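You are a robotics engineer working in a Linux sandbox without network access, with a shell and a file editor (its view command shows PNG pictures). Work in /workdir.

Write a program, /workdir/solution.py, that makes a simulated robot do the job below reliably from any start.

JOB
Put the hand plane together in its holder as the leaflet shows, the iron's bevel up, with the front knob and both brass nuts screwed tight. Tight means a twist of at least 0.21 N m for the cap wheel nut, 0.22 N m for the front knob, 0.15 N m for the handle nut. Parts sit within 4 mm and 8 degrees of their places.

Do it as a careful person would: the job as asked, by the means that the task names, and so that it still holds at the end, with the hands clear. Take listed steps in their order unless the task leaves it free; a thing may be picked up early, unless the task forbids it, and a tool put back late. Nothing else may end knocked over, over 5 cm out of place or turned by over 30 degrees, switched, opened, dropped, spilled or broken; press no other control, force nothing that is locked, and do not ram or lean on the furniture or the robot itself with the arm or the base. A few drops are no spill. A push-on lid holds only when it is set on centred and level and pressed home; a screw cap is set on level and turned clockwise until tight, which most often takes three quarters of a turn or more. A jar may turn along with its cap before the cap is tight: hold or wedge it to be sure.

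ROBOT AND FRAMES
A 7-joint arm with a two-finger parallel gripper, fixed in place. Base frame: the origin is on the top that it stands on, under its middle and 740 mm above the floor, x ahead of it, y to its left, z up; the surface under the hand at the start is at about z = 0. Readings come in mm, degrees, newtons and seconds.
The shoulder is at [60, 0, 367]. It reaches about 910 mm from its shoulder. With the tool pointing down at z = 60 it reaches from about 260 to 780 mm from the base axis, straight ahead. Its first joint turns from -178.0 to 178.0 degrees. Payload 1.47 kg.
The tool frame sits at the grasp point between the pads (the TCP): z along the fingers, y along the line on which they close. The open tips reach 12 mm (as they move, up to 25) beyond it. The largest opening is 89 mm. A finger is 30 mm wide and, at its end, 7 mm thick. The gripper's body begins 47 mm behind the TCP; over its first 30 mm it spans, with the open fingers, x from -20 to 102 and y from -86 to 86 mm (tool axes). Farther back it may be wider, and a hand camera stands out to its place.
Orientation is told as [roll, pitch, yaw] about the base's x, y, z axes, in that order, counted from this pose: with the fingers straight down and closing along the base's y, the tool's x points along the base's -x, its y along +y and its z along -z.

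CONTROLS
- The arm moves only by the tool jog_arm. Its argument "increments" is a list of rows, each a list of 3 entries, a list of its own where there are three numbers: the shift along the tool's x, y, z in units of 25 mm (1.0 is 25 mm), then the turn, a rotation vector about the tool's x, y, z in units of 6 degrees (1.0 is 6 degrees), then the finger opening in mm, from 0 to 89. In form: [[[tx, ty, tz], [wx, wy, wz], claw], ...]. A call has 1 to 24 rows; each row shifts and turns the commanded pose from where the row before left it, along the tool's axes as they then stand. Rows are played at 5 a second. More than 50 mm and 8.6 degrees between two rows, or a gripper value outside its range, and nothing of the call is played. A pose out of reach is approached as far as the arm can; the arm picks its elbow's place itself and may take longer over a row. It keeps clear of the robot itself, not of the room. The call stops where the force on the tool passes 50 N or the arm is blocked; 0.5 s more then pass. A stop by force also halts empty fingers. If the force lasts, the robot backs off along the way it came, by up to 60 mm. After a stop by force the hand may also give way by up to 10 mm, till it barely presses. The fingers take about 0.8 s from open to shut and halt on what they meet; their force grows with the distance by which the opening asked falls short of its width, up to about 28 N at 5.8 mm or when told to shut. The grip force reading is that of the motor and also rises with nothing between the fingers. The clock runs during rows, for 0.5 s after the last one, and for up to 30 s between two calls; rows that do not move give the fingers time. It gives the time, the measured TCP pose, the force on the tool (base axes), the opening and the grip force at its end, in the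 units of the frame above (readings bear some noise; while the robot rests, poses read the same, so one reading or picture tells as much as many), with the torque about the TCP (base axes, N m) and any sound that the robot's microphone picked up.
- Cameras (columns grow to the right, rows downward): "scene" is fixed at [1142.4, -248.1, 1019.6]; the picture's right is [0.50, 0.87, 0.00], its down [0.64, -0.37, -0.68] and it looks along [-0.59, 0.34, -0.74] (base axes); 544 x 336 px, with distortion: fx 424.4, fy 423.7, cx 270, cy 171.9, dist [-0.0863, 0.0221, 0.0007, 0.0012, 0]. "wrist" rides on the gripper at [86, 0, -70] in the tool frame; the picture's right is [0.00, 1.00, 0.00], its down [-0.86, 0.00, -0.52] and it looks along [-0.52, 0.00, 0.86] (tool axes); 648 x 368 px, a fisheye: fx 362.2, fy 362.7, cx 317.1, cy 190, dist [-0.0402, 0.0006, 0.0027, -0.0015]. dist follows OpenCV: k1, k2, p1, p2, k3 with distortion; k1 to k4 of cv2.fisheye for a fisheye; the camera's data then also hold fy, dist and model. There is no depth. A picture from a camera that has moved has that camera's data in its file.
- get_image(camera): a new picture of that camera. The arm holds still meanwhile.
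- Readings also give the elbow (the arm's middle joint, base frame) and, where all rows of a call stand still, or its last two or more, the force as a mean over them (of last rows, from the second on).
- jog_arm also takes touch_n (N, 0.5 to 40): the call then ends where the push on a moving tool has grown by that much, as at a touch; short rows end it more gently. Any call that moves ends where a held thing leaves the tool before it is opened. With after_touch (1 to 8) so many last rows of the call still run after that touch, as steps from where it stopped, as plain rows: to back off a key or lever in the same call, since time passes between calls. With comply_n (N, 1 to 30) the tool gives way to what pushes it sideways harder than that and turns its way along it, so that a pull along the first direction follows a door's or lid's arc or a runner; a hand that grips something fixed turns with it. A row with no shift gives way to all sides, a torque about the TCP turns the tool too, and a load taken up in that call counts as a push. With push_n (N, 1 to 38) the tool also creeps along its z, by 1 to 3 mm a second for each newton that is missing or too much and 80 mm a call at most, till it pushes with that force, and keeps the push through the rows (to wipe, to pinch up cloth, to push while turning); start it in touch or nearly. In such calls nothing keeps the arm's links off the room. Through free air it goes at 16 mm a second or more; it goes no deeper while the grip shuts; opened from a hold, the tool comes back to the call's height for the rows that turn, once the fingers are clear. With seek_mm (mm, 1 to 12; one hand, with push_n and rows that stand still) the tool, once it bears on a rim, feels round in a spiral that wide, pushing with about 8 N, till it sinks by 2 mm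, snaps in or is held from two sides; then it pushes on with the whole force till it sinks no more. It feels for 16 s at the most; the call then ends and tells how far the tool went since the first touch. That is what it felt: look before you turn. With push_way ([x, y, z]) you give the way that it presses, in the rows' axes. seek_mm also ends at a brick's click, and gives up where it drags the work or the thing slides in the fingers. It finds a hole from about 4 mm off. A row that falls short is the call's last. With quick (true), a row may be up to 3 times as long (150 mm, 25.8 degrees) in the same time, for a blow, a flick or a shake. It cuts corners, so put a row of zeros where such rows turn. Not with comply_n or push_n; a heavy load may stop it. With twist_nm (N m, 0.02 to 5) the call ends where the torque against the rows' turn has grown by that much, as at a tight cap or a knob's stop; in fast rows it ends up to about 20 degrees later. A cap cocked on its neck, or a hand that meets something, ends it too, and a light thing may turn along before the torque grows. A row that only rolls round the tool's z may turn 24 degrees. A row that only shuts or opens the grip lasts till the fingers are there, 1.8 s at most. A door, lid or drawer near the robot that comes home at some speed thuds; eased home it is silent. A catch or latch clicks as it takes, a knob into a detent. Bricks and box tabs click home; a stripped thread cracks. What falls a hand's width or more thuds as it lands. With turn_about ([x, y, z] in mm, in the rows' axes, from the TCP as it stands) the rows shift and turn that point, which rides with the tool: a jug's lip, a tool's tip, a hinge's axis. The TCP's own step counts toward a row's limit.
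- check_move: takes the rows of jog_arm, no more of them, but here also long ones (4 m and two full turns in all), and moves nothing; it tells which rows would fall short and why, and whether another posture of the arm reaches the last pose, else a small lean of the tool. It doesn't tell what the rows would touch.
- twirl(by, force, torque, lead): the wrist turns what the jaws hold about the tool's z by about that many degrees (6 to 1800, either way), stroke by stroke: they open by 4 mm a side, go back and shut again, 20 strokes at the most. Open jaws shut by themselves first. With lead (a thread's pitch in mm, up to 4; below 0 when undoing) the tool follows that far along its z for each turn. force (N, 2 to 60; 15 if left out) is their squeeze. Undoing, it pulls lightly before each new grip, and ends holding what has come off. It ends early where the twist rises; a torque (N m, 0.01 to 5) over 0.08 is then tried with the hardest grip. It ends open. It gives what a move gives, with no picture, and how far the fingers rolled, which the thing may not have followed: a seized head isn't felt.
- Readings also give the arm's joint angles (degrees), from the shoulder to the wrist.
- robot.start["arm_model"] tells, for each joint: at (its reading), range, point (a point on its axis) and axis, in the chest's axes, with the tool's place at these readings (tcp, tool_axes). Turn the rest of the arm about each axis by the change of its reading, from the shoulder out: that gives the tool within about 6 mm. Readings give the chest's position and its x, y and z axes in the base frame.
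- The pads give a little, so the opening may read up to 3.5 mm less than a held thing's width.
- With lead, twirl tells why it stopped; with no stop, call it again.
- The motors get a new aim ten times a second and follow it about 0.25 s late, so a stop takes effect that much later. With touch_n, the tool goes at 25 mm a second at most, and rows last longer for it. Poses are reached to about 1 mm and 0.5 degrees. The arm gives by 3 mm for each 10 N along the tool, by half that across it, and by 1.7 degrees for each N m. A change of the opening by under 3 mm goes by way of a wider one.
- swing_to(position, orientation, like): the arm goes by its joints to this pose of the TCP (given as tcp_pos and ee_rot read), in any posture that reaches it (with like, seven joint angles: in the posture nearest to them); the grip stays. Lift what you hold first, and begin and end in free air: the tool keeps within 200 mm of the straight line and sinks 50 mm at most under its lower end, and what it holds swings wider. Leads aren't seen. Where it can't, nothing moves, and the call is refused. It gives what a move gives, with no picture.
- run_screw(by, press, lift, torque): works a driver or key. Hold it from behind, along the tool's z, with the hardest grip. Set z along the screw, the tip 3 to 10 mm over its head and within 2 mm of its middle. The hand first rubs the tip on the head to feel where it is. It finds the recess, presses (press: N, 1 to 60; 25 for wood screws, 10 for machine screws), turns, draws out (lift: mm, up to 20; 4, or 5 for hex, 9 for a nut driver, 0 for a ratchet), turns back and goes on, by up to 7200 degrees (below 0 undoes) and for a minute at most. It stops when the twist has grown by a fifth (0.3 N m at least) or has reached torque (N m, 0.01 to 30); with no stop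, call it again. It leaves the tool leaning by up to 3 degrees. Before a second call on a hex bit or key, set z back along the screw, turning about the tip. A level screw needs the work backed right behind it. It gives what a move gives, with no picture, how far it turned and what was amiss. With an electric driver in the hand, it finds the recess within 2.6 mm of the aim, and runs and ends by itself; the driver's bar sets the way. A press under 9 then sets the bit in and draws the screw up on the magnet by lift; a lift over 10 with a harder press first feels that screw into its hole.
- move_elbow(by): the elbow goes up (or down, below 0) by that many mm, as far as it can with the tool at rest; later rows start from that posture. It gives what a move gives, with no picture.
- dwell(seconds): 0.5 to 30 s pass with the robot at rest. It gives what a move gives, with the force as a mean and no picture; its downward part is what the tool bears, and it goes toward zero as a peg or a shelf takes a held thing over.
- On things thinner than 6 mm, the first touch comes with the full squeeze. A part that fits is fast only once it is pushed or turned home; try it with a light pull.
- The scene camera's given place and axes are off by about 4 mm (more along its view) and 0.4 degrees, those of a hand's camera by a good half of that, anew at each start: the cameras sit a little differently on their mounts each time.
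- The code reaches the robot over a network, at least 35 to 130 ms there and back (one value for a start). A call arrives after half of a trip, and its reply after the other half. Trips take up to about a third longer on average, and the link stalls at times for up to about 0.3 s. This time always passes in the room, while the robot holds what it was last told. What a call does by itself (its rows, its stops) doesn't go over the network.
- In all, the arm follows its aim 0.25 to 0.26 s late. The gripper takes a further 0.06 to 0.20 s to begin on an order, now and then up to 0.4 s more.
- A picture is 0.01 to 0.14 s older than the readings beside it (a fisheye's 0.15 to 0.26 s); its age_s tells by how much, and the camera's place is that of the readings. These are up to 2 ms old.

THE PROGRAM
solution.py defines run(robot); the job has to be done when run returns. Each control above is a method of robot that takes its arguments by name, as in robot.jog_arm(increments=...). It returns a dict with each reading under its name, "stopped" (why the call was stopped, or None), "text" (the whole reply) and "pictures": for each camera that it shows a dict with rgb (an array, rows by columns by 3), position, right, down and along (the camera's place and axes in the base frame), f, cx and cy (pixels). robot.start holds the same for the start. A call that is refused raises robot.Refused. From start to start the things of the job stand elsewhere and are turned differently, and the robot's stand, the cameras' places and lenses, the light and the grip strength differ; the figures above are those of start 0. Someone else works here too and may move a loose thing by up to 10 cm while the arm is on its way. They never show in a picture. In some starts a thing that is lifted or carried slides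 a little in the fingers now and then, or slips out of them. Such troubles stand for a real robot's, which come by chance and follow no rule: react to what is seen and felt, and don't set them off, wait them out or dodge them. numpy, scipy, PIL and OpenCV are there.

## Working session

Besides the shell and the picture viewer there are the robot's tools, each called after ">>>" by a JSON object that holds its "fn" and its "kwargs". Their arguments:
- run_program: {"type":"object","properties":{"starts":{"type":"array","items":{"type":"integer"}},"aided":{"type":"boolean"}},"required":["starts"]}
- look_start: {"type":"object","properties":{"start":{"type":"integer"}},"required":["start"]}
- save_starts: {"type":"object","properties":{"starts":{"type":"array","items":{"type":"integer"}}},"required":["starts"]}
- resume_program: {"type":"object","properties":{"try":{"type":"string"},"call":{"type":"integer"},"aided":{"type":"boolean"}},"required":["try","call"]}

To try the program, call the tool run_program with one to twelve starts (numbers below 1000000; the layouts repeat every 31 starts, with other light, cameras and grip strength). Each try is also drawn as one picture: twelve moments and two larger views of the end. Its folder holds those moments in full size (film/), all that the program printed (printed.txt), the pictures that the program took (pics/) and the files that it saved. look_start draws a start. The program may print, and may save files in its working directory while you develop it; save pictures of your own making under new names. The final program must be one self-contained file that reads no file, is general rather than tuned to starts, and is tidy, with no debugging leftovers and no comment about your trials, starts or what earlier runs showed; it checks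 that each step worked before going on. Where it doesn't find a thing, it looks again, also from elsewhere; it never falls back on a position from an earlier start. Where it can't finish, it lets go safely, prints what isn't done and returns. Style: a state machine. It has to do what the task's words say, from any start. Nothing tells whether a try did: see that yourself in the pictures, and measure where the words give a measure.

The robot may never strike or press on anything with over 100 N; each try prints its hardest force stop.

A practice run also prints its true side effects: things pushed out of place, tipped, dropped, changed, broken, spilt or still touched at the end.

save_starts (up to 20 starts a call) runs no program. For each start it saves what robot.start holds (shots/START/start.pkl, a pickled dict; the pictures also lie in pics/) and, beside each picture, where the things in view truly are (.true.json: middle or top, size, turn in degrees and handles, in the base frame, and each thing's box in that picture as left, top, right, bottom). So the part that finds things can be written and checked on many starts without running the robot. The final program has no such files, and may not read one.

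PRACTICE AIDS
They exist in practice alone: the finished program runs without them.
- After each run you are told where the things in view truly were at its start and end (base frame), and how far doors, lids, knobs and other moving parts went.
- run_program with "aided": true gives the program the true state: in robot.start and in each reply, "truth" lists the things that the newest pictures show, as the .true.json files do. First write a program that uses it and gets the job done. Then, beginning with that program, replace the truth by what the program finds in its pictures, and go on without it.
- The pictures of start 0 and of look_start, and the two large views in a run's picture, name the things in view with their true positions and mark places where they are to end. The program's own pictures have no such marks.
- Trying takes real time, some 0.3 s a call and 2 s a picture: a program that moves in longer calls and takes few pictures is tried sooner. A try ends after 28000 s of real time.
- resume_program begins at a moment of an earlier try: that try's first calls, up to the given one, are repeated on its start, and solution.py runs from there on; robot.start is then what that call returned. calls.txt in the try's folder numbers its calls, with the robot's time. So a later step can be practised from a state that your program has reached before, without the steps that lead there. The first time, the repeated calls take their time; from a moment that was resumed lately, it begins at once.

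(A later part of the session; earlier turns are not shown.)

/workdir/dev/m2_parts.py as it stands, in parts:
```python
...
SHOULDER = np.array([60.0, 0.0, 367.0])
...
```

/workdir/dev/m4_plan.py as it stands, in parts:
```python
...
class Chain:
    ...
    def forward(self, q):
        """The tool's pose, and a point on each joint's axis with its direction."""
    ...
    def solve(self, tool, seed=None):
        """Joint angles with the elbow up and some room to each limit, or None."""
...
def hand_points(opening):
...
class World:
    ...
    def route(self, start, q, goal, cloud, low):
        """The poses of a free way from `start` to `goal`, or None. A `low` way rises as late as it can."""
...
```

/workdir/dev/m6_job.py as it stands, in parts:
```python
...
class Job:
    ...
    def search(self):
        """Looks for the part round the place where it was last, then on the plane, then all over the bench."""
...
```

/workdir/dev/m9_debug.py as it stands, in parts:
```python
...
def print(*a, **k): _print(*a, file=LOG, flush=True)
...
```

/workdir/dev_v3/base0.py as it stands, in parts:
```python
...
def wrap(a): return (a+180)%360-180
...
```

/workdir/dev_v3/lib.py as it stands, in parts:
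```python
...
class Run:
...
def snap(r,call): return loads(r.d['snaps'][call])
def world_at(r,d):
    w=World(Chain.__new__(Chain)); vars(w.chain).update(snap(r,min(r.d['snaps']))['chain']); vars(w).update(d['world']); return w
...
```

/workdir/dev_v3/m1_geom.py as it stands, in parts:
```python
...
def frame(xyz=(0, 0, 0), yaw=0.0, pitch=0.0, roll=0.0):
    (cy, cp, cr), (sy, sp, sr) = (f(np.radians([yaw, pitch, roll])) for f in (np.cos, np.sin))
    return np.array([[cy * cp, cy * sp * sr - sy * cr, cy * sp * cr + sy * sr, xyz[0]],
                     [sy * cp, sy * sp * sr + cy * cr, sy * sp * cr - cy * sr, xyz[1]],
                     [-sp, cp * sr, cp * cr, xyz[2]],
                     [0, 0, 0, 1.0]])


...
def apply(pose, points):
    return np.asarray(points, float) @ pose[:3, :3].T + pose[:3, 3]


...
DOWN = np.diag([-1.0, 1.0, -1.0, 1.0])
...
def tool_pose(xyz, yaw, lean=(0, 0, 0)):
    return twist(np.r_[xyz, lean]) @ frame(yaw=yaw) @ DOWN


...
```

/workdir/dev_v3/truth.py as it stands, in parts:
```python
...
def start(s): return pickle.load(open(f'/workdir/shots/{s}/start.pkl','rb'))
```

```bash
cd /workdir/dev; sed -n 70,200p ../runs/027_start26/log.txt | grep -v hypothesis | cut -c1-200 | head -50; cat m2_parts.py
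```

```text
   found 0.79 30 31 32
[111 t=230 v33] resume depth adjuster
[111 t=230 v33] approach depth adjuster
   grasp False w 66.20 lean 40.12 cost 11.12 stood False
[113 t=237 v33] pick depth adjuster
   located [ 253.5  -394.72] -109.82 0.86
   gripped 66.50 28.00 [-0.8, -0.1, 0.6] [ 0.28  0.19  0.28 -0.05 -0.36  0.35]
      truth depth adjuster [244.0, -392.0, 8.0] -110.0 90 [-2.0, 19.0]
   lifted 66.50 [-0.9, 0.7, -0.7]
[126 t=252 v35] put_down depth adjuster
      truth-held [ 0.4 -0.4 -0.4] yaw 0 tilt 90/93
   hold 0.00 0.00 match 1.02 width 66.50 gap 39.60
   unwound [-58.4, -45.9, 27.8, 154.3, 46.6, 12.6, 136.3] None
   TROUBLE put_down depth adjuster it found no way there; nothing moved
depth adjuster: it found no way there; nothing moved
[131 t=260 v36] recover depth adjuster
[132 t=260 v36] put_down depth adjuster
      truth-held [-0.3 -1.2 -0.3] yaw 0 tilt 106/110
   hold 0.00 0.00 match 0.94 width 66.50 gap 445.91
   TROUBLE put_down depth adjuster there is no room to set it down
depth adjuster: there is no room to set it down
[134 t=262 v37] recover depth adjuster
[135 t=293 v37] put_down depth adjuster
      truth-held [-0.5 -0.6  0.2] yaw 0 tilt 106/110
   hold 0.00 0.00 match 0.94 width 66.50 gap 446.41
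   TROUBLE put_down depth adjuster there is no room to set it down
depth adjuster: there is no room to set it down
[137 t=294 v38] recover depth adjuster
[138 t=325 v38] put_down depth adjuster
      truth-held [-0.5 -0.6  0.2] yaw 0 tilt 106/110
   hold 0.00 0.00 match 0.94 width 66.50 gap 446.41
   TROUBLE put_down depth adjuster there is no room to set it down
END calls 139 t 325.2 pictures 39 cpu 265
FITTED 0 troubles 6
# ---------------------------------------------------------------- the things

def ring(centre, radius, axis=2, n=32):
    a = np.linspace(0, 2 * np.pi, n, endpoint=False)
    flat = np.c_[radius * np.cos(a), radius * np.sin(a), np.zeros(n)]
    return np.roll(flat, axis + 1, axis=1) + centre


def lathe(profile, x=0.0):
    return np.vstack([ring((x, 0, z), r) for r, z in profile])


def prism(outline, half_width):
    return np.array([(x, y, z) for x, z in outline for y in (-half_width, half_width)], float)


def block(low, high):
    return np.array(list(itertools.product(*zip(low, high))), float)


def oval(front, rear, half_width, z, power=3.0):
    """A level section between an ellipse and a rectangle."""
    unit = ring((0, 0, 0), 1.0)[:, :2]
    unit = np.sign(unit) * np.abs(unit) ** (2 / power)
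    return np.c_[(front + rear) / 2 + unit[:, 0] * (rear - front) / 2, unit[:, 1] * half_width,
                 np.full(len(unit), z)]


def loft(sections):
    return [np.vstack([oval(*a), oval(*b)]) for a, b in zip(sections, sections[1:])]


def mirrored(pieces, axes=(1,)):
    for axis in axes:
        pieces = pieces + [piece * (1 - 2 * np.eye(3)[axis]) for piece in pieces]
    return pieces


def tip_reach(opening):
    """How far the fingertips reach beyond the TCP."""
    return float(np.interp(opening, [0, 20, 35, 50, 70, 89], [24.8, 25.2, 24.5, 23.0, 19.0, 12.4]))


class Grasp:
    """A way to hold a part: the fingertips' pose in the part's frame, and the width between them."""

    def __init__(self, tips, width, cost=0.0, play=15):
        self.width, self.cost, self.opening = width, cost, min(width + play, 89)
        self.tool = tips @ DOWN @ frame((0, 0, -tip_reach(width)))


class Pinch:
    """A place where the pads can squeeze a part: `across` two faces, or `around` a round section."""

    def __init__(self, centre, width, across=None, around=None, cost=0.0):
        self.centre, self.width, self.across, self.around, self.cost = centre, width, across, around, cost

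    def directions(self, pose):
        """The lines along which the fingers may close, for the part at this pose."""
        if self.around is None:
            return [pose[:3, :3] @ self.across / norm(self.across)]
        axis = pose[:3, :3] @ self.around
        level = np.cross(axis, (1e-6, 0, 1))
        return [apply(twist(np.r_[0, 0, 0, axis * turn]), level / norm(level)) for turn in range(0, 180, 30)]


class Solid:
    """A thing made of convex pieces."""

    def __init__(self, pieces):
        self.pieces, points = pieces, np.vstack(pieces)
        self.corners = points[ConvexHull(points).vertices]
        self.low, self.high = points.min(0), points.max(0)
        self.middle, self.size = (self.low + self.high) / 2, norm(self.high - self.low)
        self.bounds = [(piece.min(0), piece.max(0), np.unique(ConvexHull(piece).equations.round(4), axis=0))
                       for piece in pieces]

    def distance(self, pose, points):
        """Each point's distance from the thing at a pose; below zero inside it."""
        local = apply(inv(pose), points)
        out = box_distance(local, self.low, self.high)
        near = local[out < 60]
        if len(near):
            out[out < 60] = np.min([np.maximum(box_distance(near, low, high), (near @ faces[:, :3].T + faces[:, 3]).max(1))
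                                    for low, high, faces in self.bounds], 0)
        return out


class Part(Solid):
    """A loose part, with its colour, its marks (circles on it) and its seat in the plane's frame.

    `nose` is the x of the hole or head that goes in first, `rims` are the heights over the seat
    at which the part may catch. It is fitted with one of `grasps`; where none of them will do,
    it is taken at one of `pinches` and first stood in a better place.
    """

    def __init__(self, name, tint, pieces, marks, seat, nose, rims, grasps, pinches, torque=None):
        super().__init__(pieces)
        self.name, self.tint, self.marks, self.seat = name, np.array(tint), marks, seat
        self.nose, self.rims = np.array([nose, 0, 0]), rims
        self.grasps, self.pinches, self.torque = grasps, pinches, torque
        self.round = torque is not None
        self.skin = skin_of(pieces)
        self.cloud = thin_out(self.skin, 150)


def skin_of(pieces, count=4000):
    """Points strewn evenly over convex pieces."""
    chance = np.random.default_rng(0)
    faces = np.vstack([piece[ConvexHull(piece).simplices] for piece in pieces])
    areas = norm(np.cross(faces[:, 1] - faces[:, 0], faces[:, 2] - faces[:, 0]))
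    return np.einsum("nk,nkd->nd", chance.dirichlet([1] * 3, count), chance.choice(faces, count, p=areas / areas.sum()))


def thin_out(points, count):
    """So many of the points, as far apart as may be."""
    chosen, gaps = [], norm(points - points.mean(0))
    for _ in range(count):
        chosen.append(points[gaps.argmax()])
        gaps = np.minimum(gaps, norm(points - chosen[-1]))
    return np.array(chosen)


def bore(x, radius, height):
    return [ring((x, 0, z), radius) for z in (0, height)]


def all_round(height, width):
    return [Grasp(frame((0, 0, height), yaw), width) for yaw in range(0, 360, 30)]


def on_bed(hole_x, lift):
    """The seat of a part that lies `lift` above the bed with its hole over the cap stud."""
    return frame((CAP_STUD, 0, BED_Z), pitch=-BED_SLOPE) @ frame(
        (lift * np.tan(np.radians(BED_SLOPE)) - hole_x, 0, lift))


BED_SLOPE, BED_Z = 12.0, 18.9
FRONT_PIN, FRONT_STUD, CAP_STUD, POCKET, REAR_PIN, ROD = -126.0, -105.0, -32.2, 2.8, 79.6, 106.0
ROD_TOP, BOSS_Z, REST_HEIGHT = 127.0, 18.0, 14.0
SCREWS = np.array([(-105, -40.7, 14.2), (-105, 40.7, 14.2), (105, -40.7, 14.2), (105, 40.7, 14.2),
                   (-155.9, 0, 14.2), (155.9, 0, 14.2)])
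THREAD_LENGTH, THREAD_PITCH = 6.1, 1.0
X, Y, Z = np.eye(3)
BRASS, ROSEWOOD = (0.31, -0.28), (0.68, -0.27)

ADJUSTER = Part(
    "depth adjuster", (0.32, -0.2),
    [lathe([(6.8, 0), (6.8, 11)], -26.4), lathe([(2, 11), (2, 20.5)], -26.4),
     np.vstack([ring((x, 0, 9), 2.5, 0) for x in (-21, 15.2)]),
     np.vstack([ring((x, 0, 9), 9, 0) for x in (15.2, 33)])],
    bore(-26.4, 6.8, 11), frame((POCKET + 26.4, 0, 12)), -26.4, (15.5, 12),
    [Grasp(frame((23, 0, 5.0), 0, -14), 18), Grasp(frame((23, 0, 5.8), 180, 18), 18, cost=1)],
    [Pinch((24, 0, 9), 18, around=X), Pinch((-26.4, 0, 6), 13.6, around=Z, cost=3),
     Pinch((0, 0, 7), 66.2, X, cost=2)])
IRON = Part(
    "plane iron", (0.3, -0.02),
    [prism([(-53, 0), (53, 0), (53, 4.8), (-46.5, 4.8)], 25.5)],
    bore(-18.5, 4.25, 4.8) + bore(16.3, 3.75, 4.8), on_bed(-18.5, 0), -18.5, (30.5, 7),
    [Grasp(frame((48, 0, -0.8)), 51), Grasp(frame((48, 0, -0.8), 0, 8), 51, cost=0.5)],
    [Pinch((x, 0, 2.4), 51, Y, cost=abs(x) / 30) for x in (-38, -20, 0, 20, 40)])
CAP = Part(
    "lever cap", (1.0, -0.09),
    [prism([(-36.4, 0), (9.2, 0), (11.4, 9.1), (-22.4, 16.3)], 21.8),
     prism([(5.2, 10.9), (10.3, 18.7), (21, 22.7), (33.8, 21), (36.5, 17), (32.6, 12.5), (27.9, 10.4), (7, 10)], 11.7)],
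    [apply(frame((-11.5, 0, 13.9), pitch=BED_SLOPE), ring((0, 0, 0), 3.85)), ring((-14.5, 0, 0), 3.85)],
    on_bed(-14.5, 4.8), -14.5, (25.5,),
    [Grasp(frame((25, 0, 10.5), 0, 6), 24), Grasp(frame((25, 0, 11.5), 180, 8), 24, cost=1)],
    [Pinch((-10, 0, 7), 43.6, Y), Pinch((27, 0, 17), 23.4, Y, cost=1),
     Pinch((-17, 0, 7.5), 15.8, (0.1, 0, 1), cost=2)])
WHEEL_NUT = Part(
    "cap wheel nut", BRASS,
    [lathe([(6.7, 0), (6.7, 17.4)]), lathe([(14.5, 17.4), (14.5, 27.8)])],
    bore(0, 3.1, 27.8) + [ring((0, 0, z), 14.2) for z in (17.4, 27.8)], frame((CAP_STUD, 0, 38.7)), 0, (10,),
    all_round(18.5, 30), [Pinch((0, 0, 22.6), 29, around=Z), Pinch((0, 0, 13.9), 27.8, Z, cost=3)], torque=0.21)
LEVER = Part(
    "mouth lever", BRASS,
    [block((-23.8, -10.8, 0), (23.2, 10.8, 2.7)), block((-23.8, -10.8, 0), (-18.5, 10.8, 19.3))],
    bore(-9, 2.8, 2.7) + bore(12, 3.7, 2.7), frame((FRONT_STUD - 12, 0, BOSS_Z)), 12, (16, 6.5),
    [Grasp(frame((-14, 0, 1.3), 180), 22), Grasp(frame((-14, 0, 1.3)), 22, cost=0.5)],
    [Pinch((-21, 0, 10), 21.6, Y), Pinch((-21.2, 0, 13), 5.3, X, cost=1), Pinch((0, 0, 1.4), 21.6, Y, cost=1),
     Pinch((-0.3, 0, 1.4), 47, X, cost=2), Pinch((8, 0, 1.4), 2.7, Z, cost=3)])
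KNOB = Part(
    "front knob", ROSEWOOD,
    [lathe([(12.9, 0), (12.9, 3.4), (9.5, 12)]), lathe([(9.5, 12), (10.1, 17)]),
     lathe([(10.1, 17), (13.6, 22), (17.1, 28), (18.5, 33), (19, 38), (18.2, 43), (16.5, 47), (14.1, 50.5), (4.9, 53.1)])],
    [ring((0, 0, 53.1), 4.9), ring((0, 0, 0), 12.6)], frame((FRONT_STUD, 0, BOSS_Z + 3)), 0, (13,),
    all_round(25, 38), [Pinch((0, 0, 37), 38, around=Z)], torque=0.22)
HANDLE = Part(
    "plane handle", ROSEWOOD,
    loft([(-33.7, 33.7, 11.8, 0, 5), (-33.9, 33.4, 11.8, 9, 5), (-29.5, 28.8, 11.1, 13, 4), (-13.3, 25.3, 11.7, 19, 3),
          (-13.3, 24, 11.6, 30, 3), (-14.6, 21.7, 11.8, 43, 3), (-20.9, 15.3, 11.8, 67, 3), (-23.2, 13.2, 11.9, 78, 3),
          (-23.9, 18.2, 11.8, 88, 3), (-22.1, 34, 11.5, 97, 3), (-18.2, 32.3, 9.2, 100, 3)]),
    bore(0, 3.4, 99.9), frame((ROD, 0, BOSS_Z)), 0, (108.5, 10),
    [Grasp(frame((-3, 0, 66)), 24), Grasp(frame((-3, 0, 66), 180), 24, cost=0.5)],
    [Pinch((-4, 0, 76), 23.7, Y), Pinch((0, 0, 55), 23.7, Y, cost=0.5),
     Pinch((0.4, 0, 55), 35.3, (1, 0, 0.26), cost=3), Pinch((5.6, 0, 94), 56.6, X, cost=2), Pinch((0, 0, 5), 67.3, X, cost=4)])
HANDLE_NUT = Part(
    "handle nut", BRASS,
    [lathe([(10.15, 0), (10.15, 14), (9.7, 14.4)])],
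    bore(0, 3.15, 14.4) + bore(0, 9.7, 14.4), frame((ROD, 0, BOSS_Z + 100)), 0, (8.5,),
    all_round(3.5, 21), [Pinch((0, 0, 7.2), 20.3, around=Z), Pinch((0, 0, 7.2), 14.4, Z, cost=3)], torque=0.15)
# The handle nut looks the same either way up, but takes the thread one way only.
NUT_REVERSED = frame((0, 0, 14.4), roll=180)
PARTS = [ADJUSTER, IRON, CAP, WHEEL_NUT, LEVER, KNOB, HANDLE, HANDLE_NUT]

LEAFLET_WIDTH, LEAFLET_DEPTH, LEAFLET_HEIGHT, LEAFLET_LEAN = 420.0, 193.0, 265.0, 27.0
BACK_WALL, SIDE_WALLS, BENCH_FRONT = 320.0, 630.0, -490.0
SHOULDER = np.array([60.0, 0.0, 367.0])

PLANE = Solid(
    [block((-167, -53, 0), (167, 53, 6)), block((-145, -31, 6), (145, 31, 12)),
     block((-143, -16, 12), (-86, 16, BOSS_Z)), block((70, -14, 12), (143, 14, BOSS_Z)),
     prism([(-66, 11), (17, 11), (17, 29.3), (-66, 12)], 27), lathe([(4, 12), (4, ROD_TOP)], ROD)]
    + [lathe([(3, 12), (3, top)], x) for x, top in ((FRONT_PIN, 24.5), (FRONT_STUD, 34), (CAP_STUD, 49), (REAR_PIN, 28))]
    + mirrored([block((81, 31, 6), (129, 50, 14.2)), block((143, 0, 6), (166, 31, 15))], (0, 1))
    + mirrored([block((-145, 27, 6), (145, 31, 20)),
                prism([(-92, 20), (-55, 41), (-25, 44), (2, 37), (31, 20)], 2) + (0, 29, 0)]))
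IRON_REST = Solid([block((-40, -18, 0), (40, 18, REST_HEIGHT))])
STAND = [block((-135, -130, 66), (135, 210, 100)), lathe([(112, 0), (112, 66)]),
         lathe([(66, 100), (66, 420)], SHOULDER[0])]
LEAFLET = [np.array([(x, y, z) for x in (-LEAFLET_WIDTH / 2, LEAFLET_WIDTH / 2)
                     for y, z in ((0, 0), (LEAFLET_DEPTH, 0), (135, LEAFLET_HEIGHT))])]
```

```bash
cd /workdir/dev; cat lib.py sh.py; python3 -c "
import pickle
s=pickle.load(open('/workdir/shots/16/start.pkl','rb'))
print(s['tcp_pos'],s['ee_rot'],s['joint angles'])
for i in range(31):
    s=pickle.load(open('/workdir/shots/%d/start.pkl'%i,'rb')); print(i,s['tcp_pos'],s['ee_rot'],s['joint angles'])
"
```

```text
import time,sys,pickle,glob
exec(''.join(open('/workdir/dev/'+f).read() for f in ('m1_geom.py','m2_parts.py','m3_vision.py','m4_plan.py')))
from truth import *
from cam import save,sheet,bright
np.set_printoptions(suppress=True,precision=2,linewidth=200)
BODY={12:(500,300,0),13:(530,-35,-45),16:(500,400,0),18:(450,350,0)}
def world_of(s):
    T=things(s); w=World(Chain(start(s%31)))
    if 'plane body' in T: b=T['plane body']; w.holder=w.plane=frame((*b['centre'][:2],0),b['yaw'])
    else: w.holder=w.plane=frame((*BODY[s%31][:2],0),BODY[s%31][2])
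    l=T.get('leaflet'); w.leaflet=(frame((*l['centre'][:2],0),l['yaw']) if l else w.holder@frame((0,200,0)))@frame((0,-96.5,0))
    for p in PARTS: t=T[p.name]; w.loose[p]=frame((*t['centre'][:2],14 if p is IRON else 0),t['yaw'])
    w.rest=raised(w.loose[IRON],-14)
    return w
def draw(view,items,crop=None,zoom=3,g=.7):
    im=bright(view.rgb,g); im=cv2.resize(im,None,fx=zoom,fy=zoom,interpolation=cv2.INTER_CUBIC); allp=[]
    for pieces,marks,pose,col in items:
        p,n,o=outline(view,pieces,marks,pose,view.fingers())
        if len(p)==0: continue
        px=(view.project(apply(pose,p))+.5)*zoom-.5; allp.append(px)
        for q in px: cv2.circle(im,tuple(np.round(q).astype(int)),1,col,-1)
    if crop and allp:
        c=np.vstack(allp); c=((c.min(0)+c.max(0))/2).astype(int); im=np.pad(im,((crop,crop),(crop,crop),(0,0)))[c[1]+crop//2:c[1]+crop//2+crop,c[0]+crop//2:c[0]+crop//2+crop]
    return im
NAMED={p.name:p for p in PARTS}
class Run:
    def __init__(s,n):
        n,st=(str(n).split('.')+['*'])[:2]; s.dir=glob.glob('/workdir/runs/%03d_start%s'%(int(n),st))[0]; s.d=pickle.load(open(s.dir+'/dbg.pkl','rb')); s.start=int(re.search(r'start(\d+)',s.dir).group(1))
        s.mount,s.plane,s.shows=s.d['mount'],s.d['plane'],s.d['shows']
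    def view(s,i,mount=None):
        v=s.d['views'][i]; return View(dict(v['picture'],rgb=cv2.imdecode(v['picture']['rgb'],1)),v['tool'],s.mount if mount is None else mount,v['opening'])
    def __len__(s): return len(s.d['views'])
import re
def label(im,t): cv2.putText(im,t,(4,16),0,.5,(255,255,0),1); return im
def grid(ims,name,n=4): sheet([ims[i:i+n] for i in range(0,len(ims),n)],name)
import io
def note(*a): print('  ',*a)
def loads(b):
    O={p.name:p for p in PARTS}; O.update(Hold=Hold,Grasp=Grasp)
    class Un(pickle.Unpickler):
        def persistent_load(s,k):
            if '/' in k:
                n,i=k.split('/'); g=O[n].grasps; return g[min(int(i),len(g)-1)]
            return O[k]
    return Un(io.BytesIO(b)).load()
def snap(r,call): return loads(r.d['snaps'][call])
def world_at(r,d):
    w=World(Chain.__new__(Chain)); vars(w.chain).update(snap(r,min(r.d['snaps']))['chain']); vars(w).update(d['world']); return w
def exam(r,k):
    e=loads(r.d['exams'][k]); views=[]
    for i,b in e['views']:
        v=r.view(i); v.index=i; v.before=None if b is None else r.view(b); views.append(v)
    return views,world_at(r,e),e['part'],e['spot'],e['truth']
"""sh.py RUN [s|v] [from to | list] : shows (model overlays) or raw views"""
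from lib import *
r=Run(sys.argv[1]); mode=sys.argv[2]; sel=eval('np.r_[%s]'%sys.argv[3]) if len(sys.argv)>3 else None
if mode=='s':
    ims=[label(draw(r.view(i),[(NAMED[n].pieces,NAMED[n].marks,pose,(0,255,0))],crop=480,zoom=2),'%d %s'%(i,st)) for i,n,pose,st in r.shows if sel is None or i in sel]
    grid(ims,'o',4)
else:
    z=float(sys.argv[4]) if len(sys.argv)>4 else 1
    ims=[label(cv2.resize(bright(r.view(i).rgb,.7),None,fx=z,fy=z,interpolation=cv2.INTER_CUBIC),'%d %s'%(i,r.d['views'][i]['state'])) for i in (range(len(r)) if sel is None else sel)]
    grid(ims,'o',max(1,int(3/z)))
[462.5, -23.5, 293.2] [0.0, 0.0, -0.1] [-97.5, 48.4, 108.5, 130.3, -47.1, 75.6, -145.8]
0 [427.6, 319.7, 335.1] [0.0, 0.0, 0.0] [33.9, 3.1, 7.3, 112.0, -0.4, 64.9, -138.6]
1 [262.0, 286.2, 245.7] [0.0, 0.0, 0.0] [47.4, -16.6, 7.4, 148.2, 2.8, 48.3, -127.4]
2 [283.9, 279.8, 245.0] [0.0, 0.0, 0.0] [43.5, -14.9, 7.8, 146.8, 2.7, 48.0, -130.8]
3 [369.6, -307.4, 262.7] [0.0, 0.0, 0.0] [-46.6, -1.7, 1.8, 130.1, 0.1, 51.6, 135.1]
4 [331.4, 245.2, 296.2] [0.0, 0.0, 0.0] [42.1, -18.1, 0.1, 140.6, 0.0, 57.5, -137.9]
5 [194.0, 424.4, 246.5] [0.0, 0.0, 0.0] [66.4, 1.3, 6.1, 129.6, -0.2, 49.1, -107.4]
6 [307.7, 388.7, 250.8] [0.0, -0.1, -0.1] [52.0, 3.7, 5.6, 125.9, -0.6, 50.4, -122.0]
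7 [468.1, 3.0, 325.5] [0.0, 0.0, 0.0] [85.4, -45.7, -68.4, 126.3, -42.8, 78.4, -144.5]
8 [441.0, 158.3, 305.2] [0.0, 0.0, 0.0] [99.3, -29.9, -68.6, 129.3, -30.6, 65.9, -132.8]
9 [341.3, 151.3, 295.1] [0.0, 0.0, 0.0] [57.0, -31.1, -26.5, 148.2, -15.3, 61.0, -138.5]
10 [244.2, 408.3, 262.6] [0.0, 0.0, 0.0] [60.0, 0.4, 5.8, 127.7, -0.1, 51.9, -114.2]
11 [346.3, 227.0, 265.0] [0.0, 0.0, 0.0] [45.3, -15.5, -6.7, 143.8, -2.3, 51.7, -139.7]
12 [166.7, 444.4, 353.8] [0.0, 0.0, 0.0] [70.5, -3.4, 5.9, 116.2, 0.4, 67.1, -103.8]
13 [371.5, -335.1, 318.5] [0.0, 0.0, 0.0] [-48.1, -1.7, 1.0, 120.3, 0.0, 61.4, 132.9]
14 [444.5, 128.6, 313.0] [0.0, 0.0, 0.0] [94.1, -32.6, -66.3, 129.5, -32.0, 68.3, -135.3]
15 [266.8, 413.7, 318.5] [0.0, 0.0, 0.0] [57.5, -0.8, 5.9, 119.3, 0.1, 61.5, -116.6]
16 [462.5, -23.5, 293.2] [0.0, 0.0, -0.1] [-97.5, 48.4, 108.5, 130.3, -47.1, 75.6, -145.8]
17 [272.7, 258.1, 317.2] [0.0, 0.0, 0.0] [42.8, -26.1, 6.9, 143.4, 3.4, 62.6, -132.5]
18 [461.1, -37.5, 259.6] [0.0, 0.0, 0.0] [79.0, -40.9, -76.1, 133.9, -44.2, 65.7, -151.1]
19 [165.7, 362.7, 275.5] [0.0, 0.0, 0.0] [67.8, -14.0, 5.7, 140.4, 1.7, 53.5, -107.6]
20 [468.2, -256.7, 272.5] [0.0, 0.0, 0.0] [-51.5, 6.1, 19.8, 119.4, -2.6, 54.9, 149.7]
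21 [71.1, 431.0, 261.0] [0.0, 0.0, 0.0] [82.0, -2.6, 6.5, 131.3, 0.4, 51.2, -91.8]
22 [345.3, 200.4, 256.7] [0.0, 0.0, 0.0] [53.5, -19.0, -18.1, 147.5, -7.5, 50.8, -138.9]
23 [459.4, -196.0, 274.6] [0.0, 0.0, 0.0] [-28.7, -1.1, 2.5, 127.3, 0.1, 53.8, 153.8]
24 [462.7, 4.0, 301.9] [0.0, 0.0, 0.0] [69.9, -26.4, -63.1, 131.9, -26.3, 63.4, -158.0]
25 [462.4, 15.8, 256.6] [0.0, 0.0, 0.0] [85.4, -37.5, -76.3, 134.6, -41.6, 63.0, -145.5]
26 [460.2, -43.8, 279.3] [0.0, 0.0, 0.0] [76.2, -40.3, -72.8, 132.5, -41.8, 68.1, -153.3]
27 [368.1, 312.5, 282.2] [0.0, 0.0, 0.0] [39.4, -2.8, 6.0, 127.9, 0.4, 55.0, -134.8]
28 [290.6, 340.3, 254.3] [0.0, 0.0, 0.0] [49.6, -5.6, 6.2, 135.9, 0.8, 49.7, -124.7]
29 [350.8, -286.1, 320.5] [0.0, 0.0, 0.0] [-48.2, -11.2, 3.5, 130.0, 0.8, 61.2, 134.8]
30 [402.0, 228.3, 342.6] [0.0, 0.0, 0.0] [46.1, -11.9, -11.6, 126.7, -2.6, 65.0, -144.1]
```

```bash
cd /workdir/dev; cat > t18.py <<'E'
from lib import *
r=Run('27.16')
for c in sorted(r.d['snaps'])[:5]:
    d=snap(r,c); print(c,d['state'],d['arm']['now']['joint angles'],d['arm']['now']['tcp_pos'],d['arm']['now']['elbow'])
d=snap(r,6); w=world_at(r,d); now=d['arm']['now']
tool=frame(now["tcp_pos"], *now["ee_rot"][::-1]) @ DOWN
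q=np.array(now['joint angles']); q=q if abs(q[2]) < 90 else np.r_[wrap(q[0] + 180), -q[1], wrap(q[2] + 180), q[3:]]
print(q, w.chain.forward(q)[0][:3,3], w.chain.forward(np.array(now['joint angles']))[0][:3,3], w.chain.at)
for turn in (-3,-35,50):
    goal=tool_pose(apply(frame((SHOULDER[0], 0, 0), turn), (330, 0, 380)), turn)
    print(turn, w.chain.solve(goal), w.route(tool,q,goal,hand_points(89),False) is not None)
E
python3 t18.py; sed -n 1,200p m3_vision.py
```

```text
0 find_holder [-97.5, 48.4, 108.5, 130.3, -47.1, 75.6, -145.8] [462.5, -23.5, 293.2] [81.9, -214.5, 572.8]
6 recover [-134.1, 19.5, 135.8, 127.1, -14.6, 67.9, -171.0] [462.2, -24.3, 349.1] [41.0, -68.9, 657.3]
8 find_holder [-134.0, 19.6, 135.7, 127.0, -14.7, 67.9, -170.9] [462.2, -24.3, 349.6] [41.7, -70.9, 657.5]
14 recover [-147.2, 16.4, 147.1, 127.2, -9.6, 67.0, -175.2] [462.1, -23.7, 350.7] [39.2, -46.3, 660.4]
16 find_holder [-147.2, 16.4, 147.1, 127.1, -9.6, 67.0, -175.2] [462.1, -24.1, 350.6] [39.2, -46.3, 660.4]
[  45.9  -19.5  -44.2  127.1  -14.6   67.9 -171. ] [461.64 -23.94 348.85] [461.7  -23.96 348.89] [ -97.51   48.36  108.47  130.28  -47.07   75.57 -145.77]
-3 None False
-35 None False
50 None False
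# ---------------------------------------------------------------- seeing

NOMINAL_MOUNT = np.array([[0, -0.8558, -0.5173, 85.7], [1, 0, 0, 0], [0, -0.5173, 0.8558, -70.3], [0, 0, 0, 1]])


class View:
    """One picture with its camera. Tints are log colour ratios relative to the bench mat."""

    def __init__(self, picture, tool=None, mount=None, opening=None):
        self.lens, self.tool, self.opening, self.before = picture, tool, opening, None
        self.rgb = picture["rgb"].astype(np.float32)
        self.size = np.array(self.rgb.shape[1::-1])
        if tool is None:
            self.pose = frame(picture["position"])
            self.pose[:3, :3] = np.array([picture["right"], picture["down"], picture["along"]]).T
        else:
            self.pose = tool @ mount
        log = np.log(cv2.GaussianBlur(self.rgb, (0, 0), 0.7) + 8)
        tint = np.dstack([log[..., 0] - log[..., 1], log[..., 2] - log[..., 1], log[..., 1]])
        teal = (tint[..., 0] < -0.12) & (tint[..., 1] > tint[..., 0]) & (tint[..., 2] > 3.7)
        self.tint = tint - (np.median(tint[teal], axis=0) if teal.sum() > 500 else np.float32([-0.4, 0, 4.8]))
        self.solid = np.clip(np.maximum(self.tint[..., 0] / 0.36, -self.tint[..., 1] / 0.5), 0, 1)

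    def project(self, points, pose=None):
        local = apply(inv(self.pose if pose is None else pose), points)
        k, z = self.lens["dist"], local[..., 2]
        if self.lens["model"] == "fisheye":
            radius = np.maximum(norm(local[..., :2]), 1e-9)
            angle = np.minimum(np.arctan2(radius, z), 1.45)
            flat = local[..., :2] * (angle * np.polyval([*k[3::-1], 1], angle ** 2) / radius)[..., None]
        else:
            flat = local[..., :2] / np.maximum(z, 1.0)[..., None]
            flat = flat * np.polyval([k[1], k[0], 1], np.minimum(norm(flat), 1.2) ** 2)[..., None]
        return flat * (self.lens["f"], self.lens["fy"]) + (self.lens["cx"], self.lens["cy"])

    def onto(self, pixels, z):
        """Where the rays through these pixels meet the level z."""
        flat = (np.asarray(pixels, float) - (self.lens["cx"], self.lens["cy"])) / (self.lens["f"], self.lens["fy"])
        seen, k = np.maximum(norm(flat), 1e-9), self.lens["dist"]
        fisheye = self.lens["model"] == "fisheye"
        true = seen
        for _ in range(6):
            true = seen / np.polyval([*k[3::-1], 1] if fisheye else [k[1], k[0], 1], true ** 2)
        flat = flat * ((np.tan(true) if fisheye else true) / seen)[..., None]
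        rays = np.concatenate([flat, np.ones_like(flat[..., :1])], -1) @ self.pose[:3, :3].T
        return self.pose[:3, 3] + rays * ((z - self.pose[2, 3]) / np.minimum(rays[..., 2], -1e-3))[..., None]

    def scale(self, point):
        """Millimetres per pixel at a point."""
        return norm(point - self.pose[:3, 3]) / self.lens["f"]

    def inside(self, pixels, margin=2):
        return np.all((pixels > margin) & (pixels < self.size - 1 - margin), axis=-1)

    def hull(self, points):
        """The indices of the points that make up a convex piece's outline, or None if it is behind."""
        local = apply(inv(self.pose), points)
        if local[:, 2].max() < 5:
            return None
        flat = local[:, :2] / np.maximum(local[:, 2:], 5)
        return cv2.convexHull((flat * 400).astype(np.float32), returnPoints=False).ravel()

    def mask(self, pieces, pose=np.eye(4), grow=0):
        """The pixels that convex pieces cover."""
        out = np.zeros(self.rgb.shape[:2], np.uint8)
        for piece in pieces:
            points = apply(pose, piece)
            order = self.hull(points)
            if order is not None:
                rim = np.linspace(points[order], points[np.roll(order, -1)], 1 if len(order) > 10 else 12,
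                                  endpoint=False, axis=1).reshape(-1, 3)
                cv2.fillPoly(out, [np.round(self.project(rim) * 8).astype(np.int32)], 1, shift=3)
        return cv2.dilate(out, np.ones((2 * grow + 1,) * 2, np.uint8)) if grow else out

    def fingers(self):
        if self.tool is None:
            return np.zeros(self.rgb.shape[:2], np.uint8)
        tip, side = tip_reach(self.opening), self.opening / 2
        finger = [block((-15, side, tip - 20), (15, side + 7, tip)),
                  block((-16, side, tip - 70), (16, side + 15, tip - 14))]
        return self.mask(finger + [piece * (1, -1, 1) for piece in finger], self.tool, grow=2)


def sample(image, pixels):
    flat = np.asarray(pixels, np.float32).reshape(-1, pixels.shape[-2], 2)
    out = cv2.remap(image, flat[..., 0], flat[..., 1], cv2.INTER_LINEAR, borderMode=cv2.BORDER_REPLICATE)
    return out.reshape(pixels.shape[:-1] + image.shape[2:])


def match_plan(views, z, patches, around, reach, yaws, cell=4.0):
    """The level pose near `around` at which rectangles show what they should, and its score."""
    steps = np.arange(-reach - 250, reach + 251, cell)
    grid = np.dstack([*np.meshgrid(steps + around[0], steps + around[1]), np.full((len(steps),) * 2, z)])
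    sums, count = {"mat": 0.0, "solid": 0.0, "dark": 0.0, "wood": 0.0}, 1e-3
    for view in views:
        pixels = view.project(grid)
        seen = view.inside(pixels) & (sample(view.fingers(), pixels) == 0)
        solid, tint = sample(view.solid, pixels), sample(view.tint, pixels)
        for name, value in (("mat", solid < 0.5), ("solid", solid >= 0.5), ("dark", tint[..., 2] < -0.55),
                            ("wood", (tint[..., 0] > 0.27) & (tint[..., 2] > -0.55))):
            sums[name] = sums[name] + value * seen
        count = count + seen
    half = int(250 / cell)
    local = np.dstack(np.meshgrid(*[np.arange(-half, half + 1) * cell] * 2))
    best = (-1.0, None)
    for yaw in yaws:
        turned, total = local @ frame(yaw=yaw)[:2, :2], 0.0
        for name, rectangles in patches:
            kernel = np.any([np.all((turned >= low) & (turned <= high), -1) for low, high in rectangles], 0)
            total = total + cv2.matchTemplate(np.float32(sums[name] / count), np.float32(kernel / kernel.sum()),
                                              cv2.TM_CCORR) / len(patches)
        row, column = np.unravel_index(total.argmax(), total.shape)
        if total[row, column] > best[0]:
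            best = (total[row, column], frame((*grid[row + half, column + half, :2], 0), yaw))
    return best[1], best[0]


HOLDER_PLAN = [("dark", [((-138, -20), (138, 20))]),
               ("wood", [((-160, 36), (160, 52)), ((-160, -52), (160, -36))]),
               ("wood", [((149, -50), (163, 50)), ((-163, -50), (-149, 50))]),
               ("mat", [((-170, 60), (170, 70)), ((-170, -70), (170, -60))]),
               ("mat", [((172, -55), (184, 55)), ((-184, -55), (-172, 55))])]
LEAFLET_PLAN = [("solid", [((-208, 2), (208, 14))]), ("mat", [((-208, -14), (208, -2))]),
                ("solid", [((-208, 2), (-185, 10)), ((185, 2), (208, 10))]),
                ("mat", [((-240, -6), (-214, 8)), ((214, -6), (240, 8))])]


def outline(view, pieces, marks, pose, hidden, spacing=3.0):
    """Points on a thing's visible outline and marks: (in its frame, outward normals, on the outline?)."""
    points, ahead, outer = [], [], []
    for index, piece in enumerate(list(pieces) + list(marks)):
        world = apply(pose, piece)
        order = view.hull(world)
        if order is None:
            continue
        loop = piece[np.r_[order, order[0]]]
        pixels = view.project(apply(pose, loop))
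        along = np.r_[0, np.cumsum(norm(np.diff(pixels, axis=0)))]
        at = np.arange(0.3, along[-1], spacing if index < len(pieces) else 1.5)
        here, there = (np.stack([np.interp(at + d, along, c, period=along[-1]) for c in loop.T], -1) for d in (-0.2, 0.2))
        points.append((here + there) / 2)
        ahead.append(there)
        outer.append(np.full(len(at), index < len(pieces)))
    if not points:
        return np.zeros((0, 3)), np.zeros((0, 2)), np.zeros(0, bool)
    points, ahead, outer = np.vstack(points), np.vstack(ahead), np.concatenate(outer)
    pixels = view.project(apply(pose, points))
    tangent = view.project(apply(pose, ahead)) - pixels
    normals = tangent[:, ::-1] * (1, -1) / np.maximum(norm(tangent), 1e-9)[:, None]
    keep = view.inside(pixels, 4) & (sample(hidden, pixels) == 0)
    keep &= ~outer | (sample(view.mask(pieces, pose).astype(np.float32), pixels + 2.0 * normals) < 0.3)
    if (~outer).any():
        eye = apply(inv(pose), view.pose[:3, 3]) - points[~outer]
        path = points[~outer][:, None] + (eye / norm(eye)[:, None])[:, None] * np.arange(2, 40, 1.5)[:, None]
        for piece in pieces:
            planes = ConvexHull(piece).equations
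            keep[~outer] &= (path @ planes[:, :3].T + planes[:, 3]).max(-1).min(-1) > -0.3
    return points[keep], normals[keep], outer[keep]


def edge_profiles(view, pixels, normals, outer, reach, on_mat):
    """How much each step along each normal looks like the thing's edge."""
    steps = np.arange(-reach - 0.5, reach + 0.6, 0.5)
    line = pixels[:, None] + steps[:, None] * normals[:, None]
    sideways = normals[:, None, ::-1] * (1, -1)
    colour = sum(sample(view.rgb, line + d * sideways) for d in (-1, 0, 1)) / 3
    change = colour[:, 2:] - colour[:, :-2]
    strength = norm(change - 0.6 * change.mean(-1, keepdims=True)) / (colour[:, 1:-1].mean(-1).mean(-1)[:, None] + 30)
    if on_mat:
        drop = (sample(view.solid, line - 2 * normals[:, None]) - sample(view.solid, line + 2 * normals[:, None]))
        strength[outer] *= np.clip(drop[outer, 1:-1] * 1.5, 0.05, 1)
    return steps[1:-1], strength


def fit_edges(views, pieces, marks, pose, spread, reaches=(6, 3, 2), on_mat=True, carried=False, hidden=None,
              prior=None):
    """Refines a pose on the edges in the views. Returns it with the share of edges that agree.

    `spread` is the expected error of the prior pose along and about its own axes. A carried
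    thing's pose is in the tool's frame.
    """
    spread, prior = np.asarray(spread, float), pose if prior is None else prior
    free = spread > 0
    hidden = hidden or [view.fingers() for view in views]
    share = 0.0

    def posed(x):
        six = np.zeros(6)
        six[free] = x
        return prior @ twist(six)

    for reach in reaches:
        found = []
        for view, covered in zip(views, hidden):
            base = view.tool if carried else np.eye(4)
            points, normals, outer = outline(view, pieces, marks, base @ pose, covered)
            if len(points) < 8:
                continue
            pixels = view.project(apply(base @ pose, points))
            steps, strength = edge_profiles(view, pixels, normals, outer, reach, on_mat)
```

```bash
cd /workdir/dev; cat t14.py t_plan.py; cat > t19.py <<'E'
from lib import *
import glob
for d in sorted(glob.glob('/workdir/runs/02[57]_start*')):
    n=re.search(r'(\d+)_start(\d+)',d); r=Run(n.group(1)+'.'+n.group(2))
    out=[]
    for c in sorted(r.d['snaps']):
        s=snap(r,c); q=np.array(s['arm']['now']['joint angles'])
        if abs(q[4])>70 or q[5]<15: out.append('%d %s j5=%.0f j6=%.0f'%(c,s['state'],q[4],q[5]))
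    print(d[-11:],len(r.d['snaps']),'; '.join(out)[:600])
E
python3 t19.py
```

```text
from lib import *
r=Run('24.18')
print(snap(r,275)['chain']['range'].T)
for c in sorted(r.d['snaps']):
    d=snap(r,c)
    if c>540: print(c,d['state'],np.round(d['arm']['now']['joint angles']),np.round(d['arm']['now']['tcp_pos']),np.round(d['arm']['now']['ee_rot']))
from lib import *
def desc(pose,g):
    T=pose@g.tool; lean,yaw=split_turn(T); c,turns=releases(p,inv(g.tool),g); k=c.argmin(); P=turns[k]@inv(g.tool)
    return 'w%.0f lean%.0f cost%.1f c%.1f -> tilt%.0f drop%.1f lean%.0f'%(g.width,norm(lean),g.cost,pad_contact(p,g),tilt_of(P),apply(P,p.corners)[:,2].min(),tilt_of(turns[k]@DOWN))
if __name__=='__main__':
  for s in range(31):
    w=world_of(s); o=[]; t0=time.time()
    for p in PARTS:
        pose=w.loose[p]
        g=[g for g in p.grasps if can_pick(w,p,pose,g)]
        if not g:
            f=next((g for g in fetches(p,pose) if can_pick(w,p,pose,g)),None)
            o.append('%s: %s'%(p.name[-6:],f and desc(pose,f)))
        elif not p.round and g[0] is not p.grasps[0]: o.append(p.name+'*')
        del w.loose[p]; w.fitted.append(p)
    print(s,'%.1fs'%(time.time()-t0),'; '.join(o))
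025_start11 98 45 carry j5=-26 j6=11; 58 release j5=-32 j6=12; 239 approach j5=6 j6=10; 302 release j5=-10 j6=12; 601 pick j5=-54 j6=10; 611 put_down j5=-57 j6=3
025_start12 60 266 recover j5=-20 j6=2; 269 search j5=-13 j6=11; 328 search j5=-51 j6=5; 405 search j5=-49 j6=5
025_start13 95 72 carry j5=9 j6=13; 74 insert j5=-78 j6=35; 86 release j5=-86 j6=34; 88 inspect j5=-76 j6=35; 162 insert j5=-78 j6=46; 175 release j5=-88 j6=45; 177 inspect j5=-78 j6=46; 243 carry j5=-6 j6=11; 276 carry j5=-24 j6=13; 302 carry j5=-36 j6=14
/025_start6 24 64 carry j5=-28 j6=15; 65 insert j5=-22 j6=12; 77 release j5=-20 j6=8; 121 search j5=-2 j6=9
/025_start7 112 52 insert j5=0 j6=6; 64 release j5=-0 j6=3; 66 inspect j5=1 j6=8; 168 insert j5=-81 j6=46; 181 release j5=-87 j6=44; 183 inspect j5=-78 j6=46; 409 put_down j5=28 j6=13; 532 approach j5=-39 j6=5; 578 pick j5=-24 j6=-1; 581 recover j5=-20 j6=-13; 584 search j5=-20 j6=-7; 604 pick j5=64 j6=0; 607 recover j5=59 j6=-18; 610 search j5=65 j6=-8; 638 put_down j5=-25 j6=8
/025_start8 36 250 search j5=-4 j6=-3
027_start12 87 40 approach j5=23 j6=8; 69 release j5=-7 j6=13; 131 approach j5=-4 j6=11; 224 approach j5=9 j6=12; 305 release j5=-10 j6=15; 449 recover j5=-3 j6=0; 451 search j5=-3 j6=0
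027_start14 74 44 pick j5=46 j6=5; 53 carry j5=71 j6=-7; 95 carry j5=6 j6=14; 230 put_down j5=-14 j6=15; 473 approach j5=-23 j6=12
027_start15 72 100 carry j5=20 j6=14; 384 size_up j5=-40 j6=-16
027_start16 11 
027_start17 75 40 approach j5=-27 j6=6; 283 size_up j5=-2 j6=14; 483 approach j5=-33 j6=11
027_start19 80 308 size_up j5=-28 j6=-7
027_start20 67 228 approach j5=77 j6=45; 241 put_down j5=23 j6=8
027_start26 25 98 recover j5=90 j6=17; 101 search j5=75 j6=17; 113 pick j5=101 j6=38; 126 put_down j5=113 j6=37; 131 recover j5=47 j6=13; 132 put_down j5=47 j6=13; 134 recover j5=35 j6=10; 135 put_down j5=35 j6=10; 137 recover j5=14 j6=8; 138 put_down j5=14 j6=8
/027_start6 75 58 approach j5=-51 j6=12; 68 carry j5=-81 j6=52; 70 insert j5=-87 j6=51; 83 release j5=-94 j6=55; 85 inspect j5=-87 j6=57; 393 release j5=-10 j6=11
/027_start8 63 38 approach j5=-18 j6=13; 91 carry j5=29 j6=13; 123 approach j5=0 j6=11; 243 release j5=-0 j6=14; 325 size_up j5=5 j6=10
```

```bash
cd /workdir/dev; python3 t14.py | tail -22; cat build.py; cat x3.py
```

```text
573 pick [ 36.  18.  -4. 140. -84.  36. -37.] [466. 159. 115.] [ -0. -40. -34.]
582 put_down [ 30.  11.  -6. 138. -78.  33. -53.] [518. 122. 172.] [ -0. -40. -34.]
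590 search [ -15.   83.   32.   39.    1.  112. -140.] [567.  92.  91.] [ -0.  60. -34.]
602 approach [ 18.  23.  -6. 120.   5.  38.  33.] [550. 115. 144.] [  0.  -1. 156.]
603 pick [ 23.  20.  -7. 128.   5.  32.  46.] [516. 127. 131.] [ -0.   0. 146.]
616 put_down [ 24.  28.  -8. 127.   8.  25.  43.] [516. 128.  76.] [ -0.   0. 146.]
624 search [ 48.  56. -17. 152.  23. -78.  33.] [481. 112.  94.] [-10.  60. 170.]
638 approach [ 25.  26. -15. 116.  11.  40.  29.] [568. 100. 143.] [  0.  -1. 154.]
640 pick [ 31.  20. -17. 126.  10.  35.  42.] [529. 114. 144.] [ -0.  -0. 144.]
652 carry [ 28.  28. -14. 125.  14.  28.  39.] [528. 113.  88.] [ -0.  -0. 144.]
653 insert [ 62.  35. -22. 112.  20.  37. 117.] [470. 350. 106.] [-0.  0. 90.]
664 tighten [ 61.  37. -21. 112.  22.  36. 116.] [468. 350.  89.] [ 0. -0. 90.]
666 release [ 68.  39. -29. 111.  30.  37. 156.] [468. 350.  88.] [ 0.  0. 44.]
668 inspect [ 71.  33. -33. 112.  26.  43. 159.] [467. 349. 138.] [ 0. -0. 44.]
679 approach [ 42.  27. -17.  99.  14.  57.  65.] [560. 275. 228.] [ -0.  -4. 134.]
681 pick [ 66.   6. -24. 150.   6.  25. 157.] [337. 241. 127.] [ 0.  0. 60.]
688 carry [ 64.  18. -19. 149.  22.  16. 145.] [337. 240.  72.] [ 0.  0. 60.]
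691 recover [ 54.  22.  -7. 140.   8.  19. 100.] [353. 295.  73.] [ -0.   0. 120.]
693 search [ 54.  22.  -7. 140.   8.  19. 100.] [353. 295.  73.] [ -0.   0. 120.]
710 approach [ 32.  14.   8. 132.  -3.  34.  38.] [404. 293. 148.] [  -0.   -1. -176.]
712 pick [  59.    7.    9.  164. -129.   44.   -4.] [270. 273. 112.] [  8. -50.  13.]
720 put_down [  55.   18.    2.  151. -139.   42.   -4.] [341. 303.  92.] [  7. -50.  13.]
#!/usr/bin/env python3
"""build.py [stop=STATE] [resume=RUN:CALL] [exp=file] | final"""
import sys,glob,pickle,base64,zlib,re
A=dict(a.split('=',1) if '=' in a else (a,1) for a in sys.argv[1:])
src=''.join(open(f).read() for f in sorted(glob.glob('/workdir/dev/m[1-8]_*.py')))
if 'final' in A:
    src=re.sub(r'(?m)^ *(note|show)\(.*\n','',src)
else:
    src+=open('/workdir/dev/m9_debug.py').read()
    src+='STOP=%r\n'%A.get('stop')
    src+='FAST=%r\nMAXT=%d\n'%('fast' in A,int(A.get('maxt',99)))
    src+='DROP=%s\nDROP_PARTS=%s\nSEED=%s\n'%(A.get('drop'),'[%s]'%A['parts'] if 'parts' in A else None,A.get('seed',0))
    src+='AT=%d\n'%int(A.get('at',0))
    if 'resume' in A:
        r,c=A['resume'].split(':'); r,st=(r.split('.')+['*'])[:2]; d=pickle.load(open(glob.glob('/workdir/runs/%03d_start%s/dbg.pkl'%(int(r),st))[0],'rb'))
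        import io
        class Un(pickle.Unpickler):
            def persistent_load(s,k): return type('T',(),{})
        rec=[dict(d['views'][i],truth=None) for i in Un(io.BytesIO(d['snaps'][int(c)])).load().get('record',[])]
        import cv2
        for v in rec: v['picture']=dict(v['picture'],rgb=cv2.imencode('.jpg',cv2.imdecode(v['picture']['rgb'],1),[1,97,cv2.IMWRITE_JPEG_SAMPLING_FACTOR,cv2.IMWRITE_JPEG_SAMPLING_FACTOR_444])[1])
        src+='RESUME=(%d,%r,%r)\n'%(int(c),base64.b64encode(zlib.compress(d['snaps'][int(c)])).decode(),base64.b64encode(pickle.dumps(rec)).decode())
    else: src+='RESUME=None\n'
    if 'exp' in A: src+=open('/workdir/dev/'+A['exp']).read()
compile(src,'solution.py','exec')
open('/workdir/solution.py','w').write(src); print('built',len(src.splitlines()),'lines')
def EXPERIMENT(job):
    arm, w = job.arm, job.world
    pose = w.loose[IRON]
    def ask(tool, opening):
        s = untwist(inv(arm.tool) @ tool); h = untwist(inv(arm.tool) @ hover_over(tool, 40))
        o = job.robot.r.check_move(increments=[[(h[:3] / 25).tolist(), (h[3:] / 6).tolist(), opening]] + [[[0, 0, 0.2], [0, 0, 0], opening]] * 8)
        return o['text'][:260].replace('\n', ' | ')
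    seen = 0
    for g in fetches(IRON, pose):
        t = pose @ g.tool
        if abs(wrap(split_turn(t)[1] - split_turn(arm.tool)[1])) < 90 and can_pick(w, IRON, pose, g, 3):
            c = w.room_distance(apply(t, hand_points(g.opening))).min()
            print('%.1f' % g.cost, apply(g.tool, (0, 0, tip_reach(51))).round(), g.opening, split_turn(g.tool)[0].round(), 'room %.1f' % c, 'arm %.0f' % w.room_distance(w.chain.forearm(w.chain.solve(t))).min(), ask(t, g.opening))
            seen += 1
            if seen > 24: break
```

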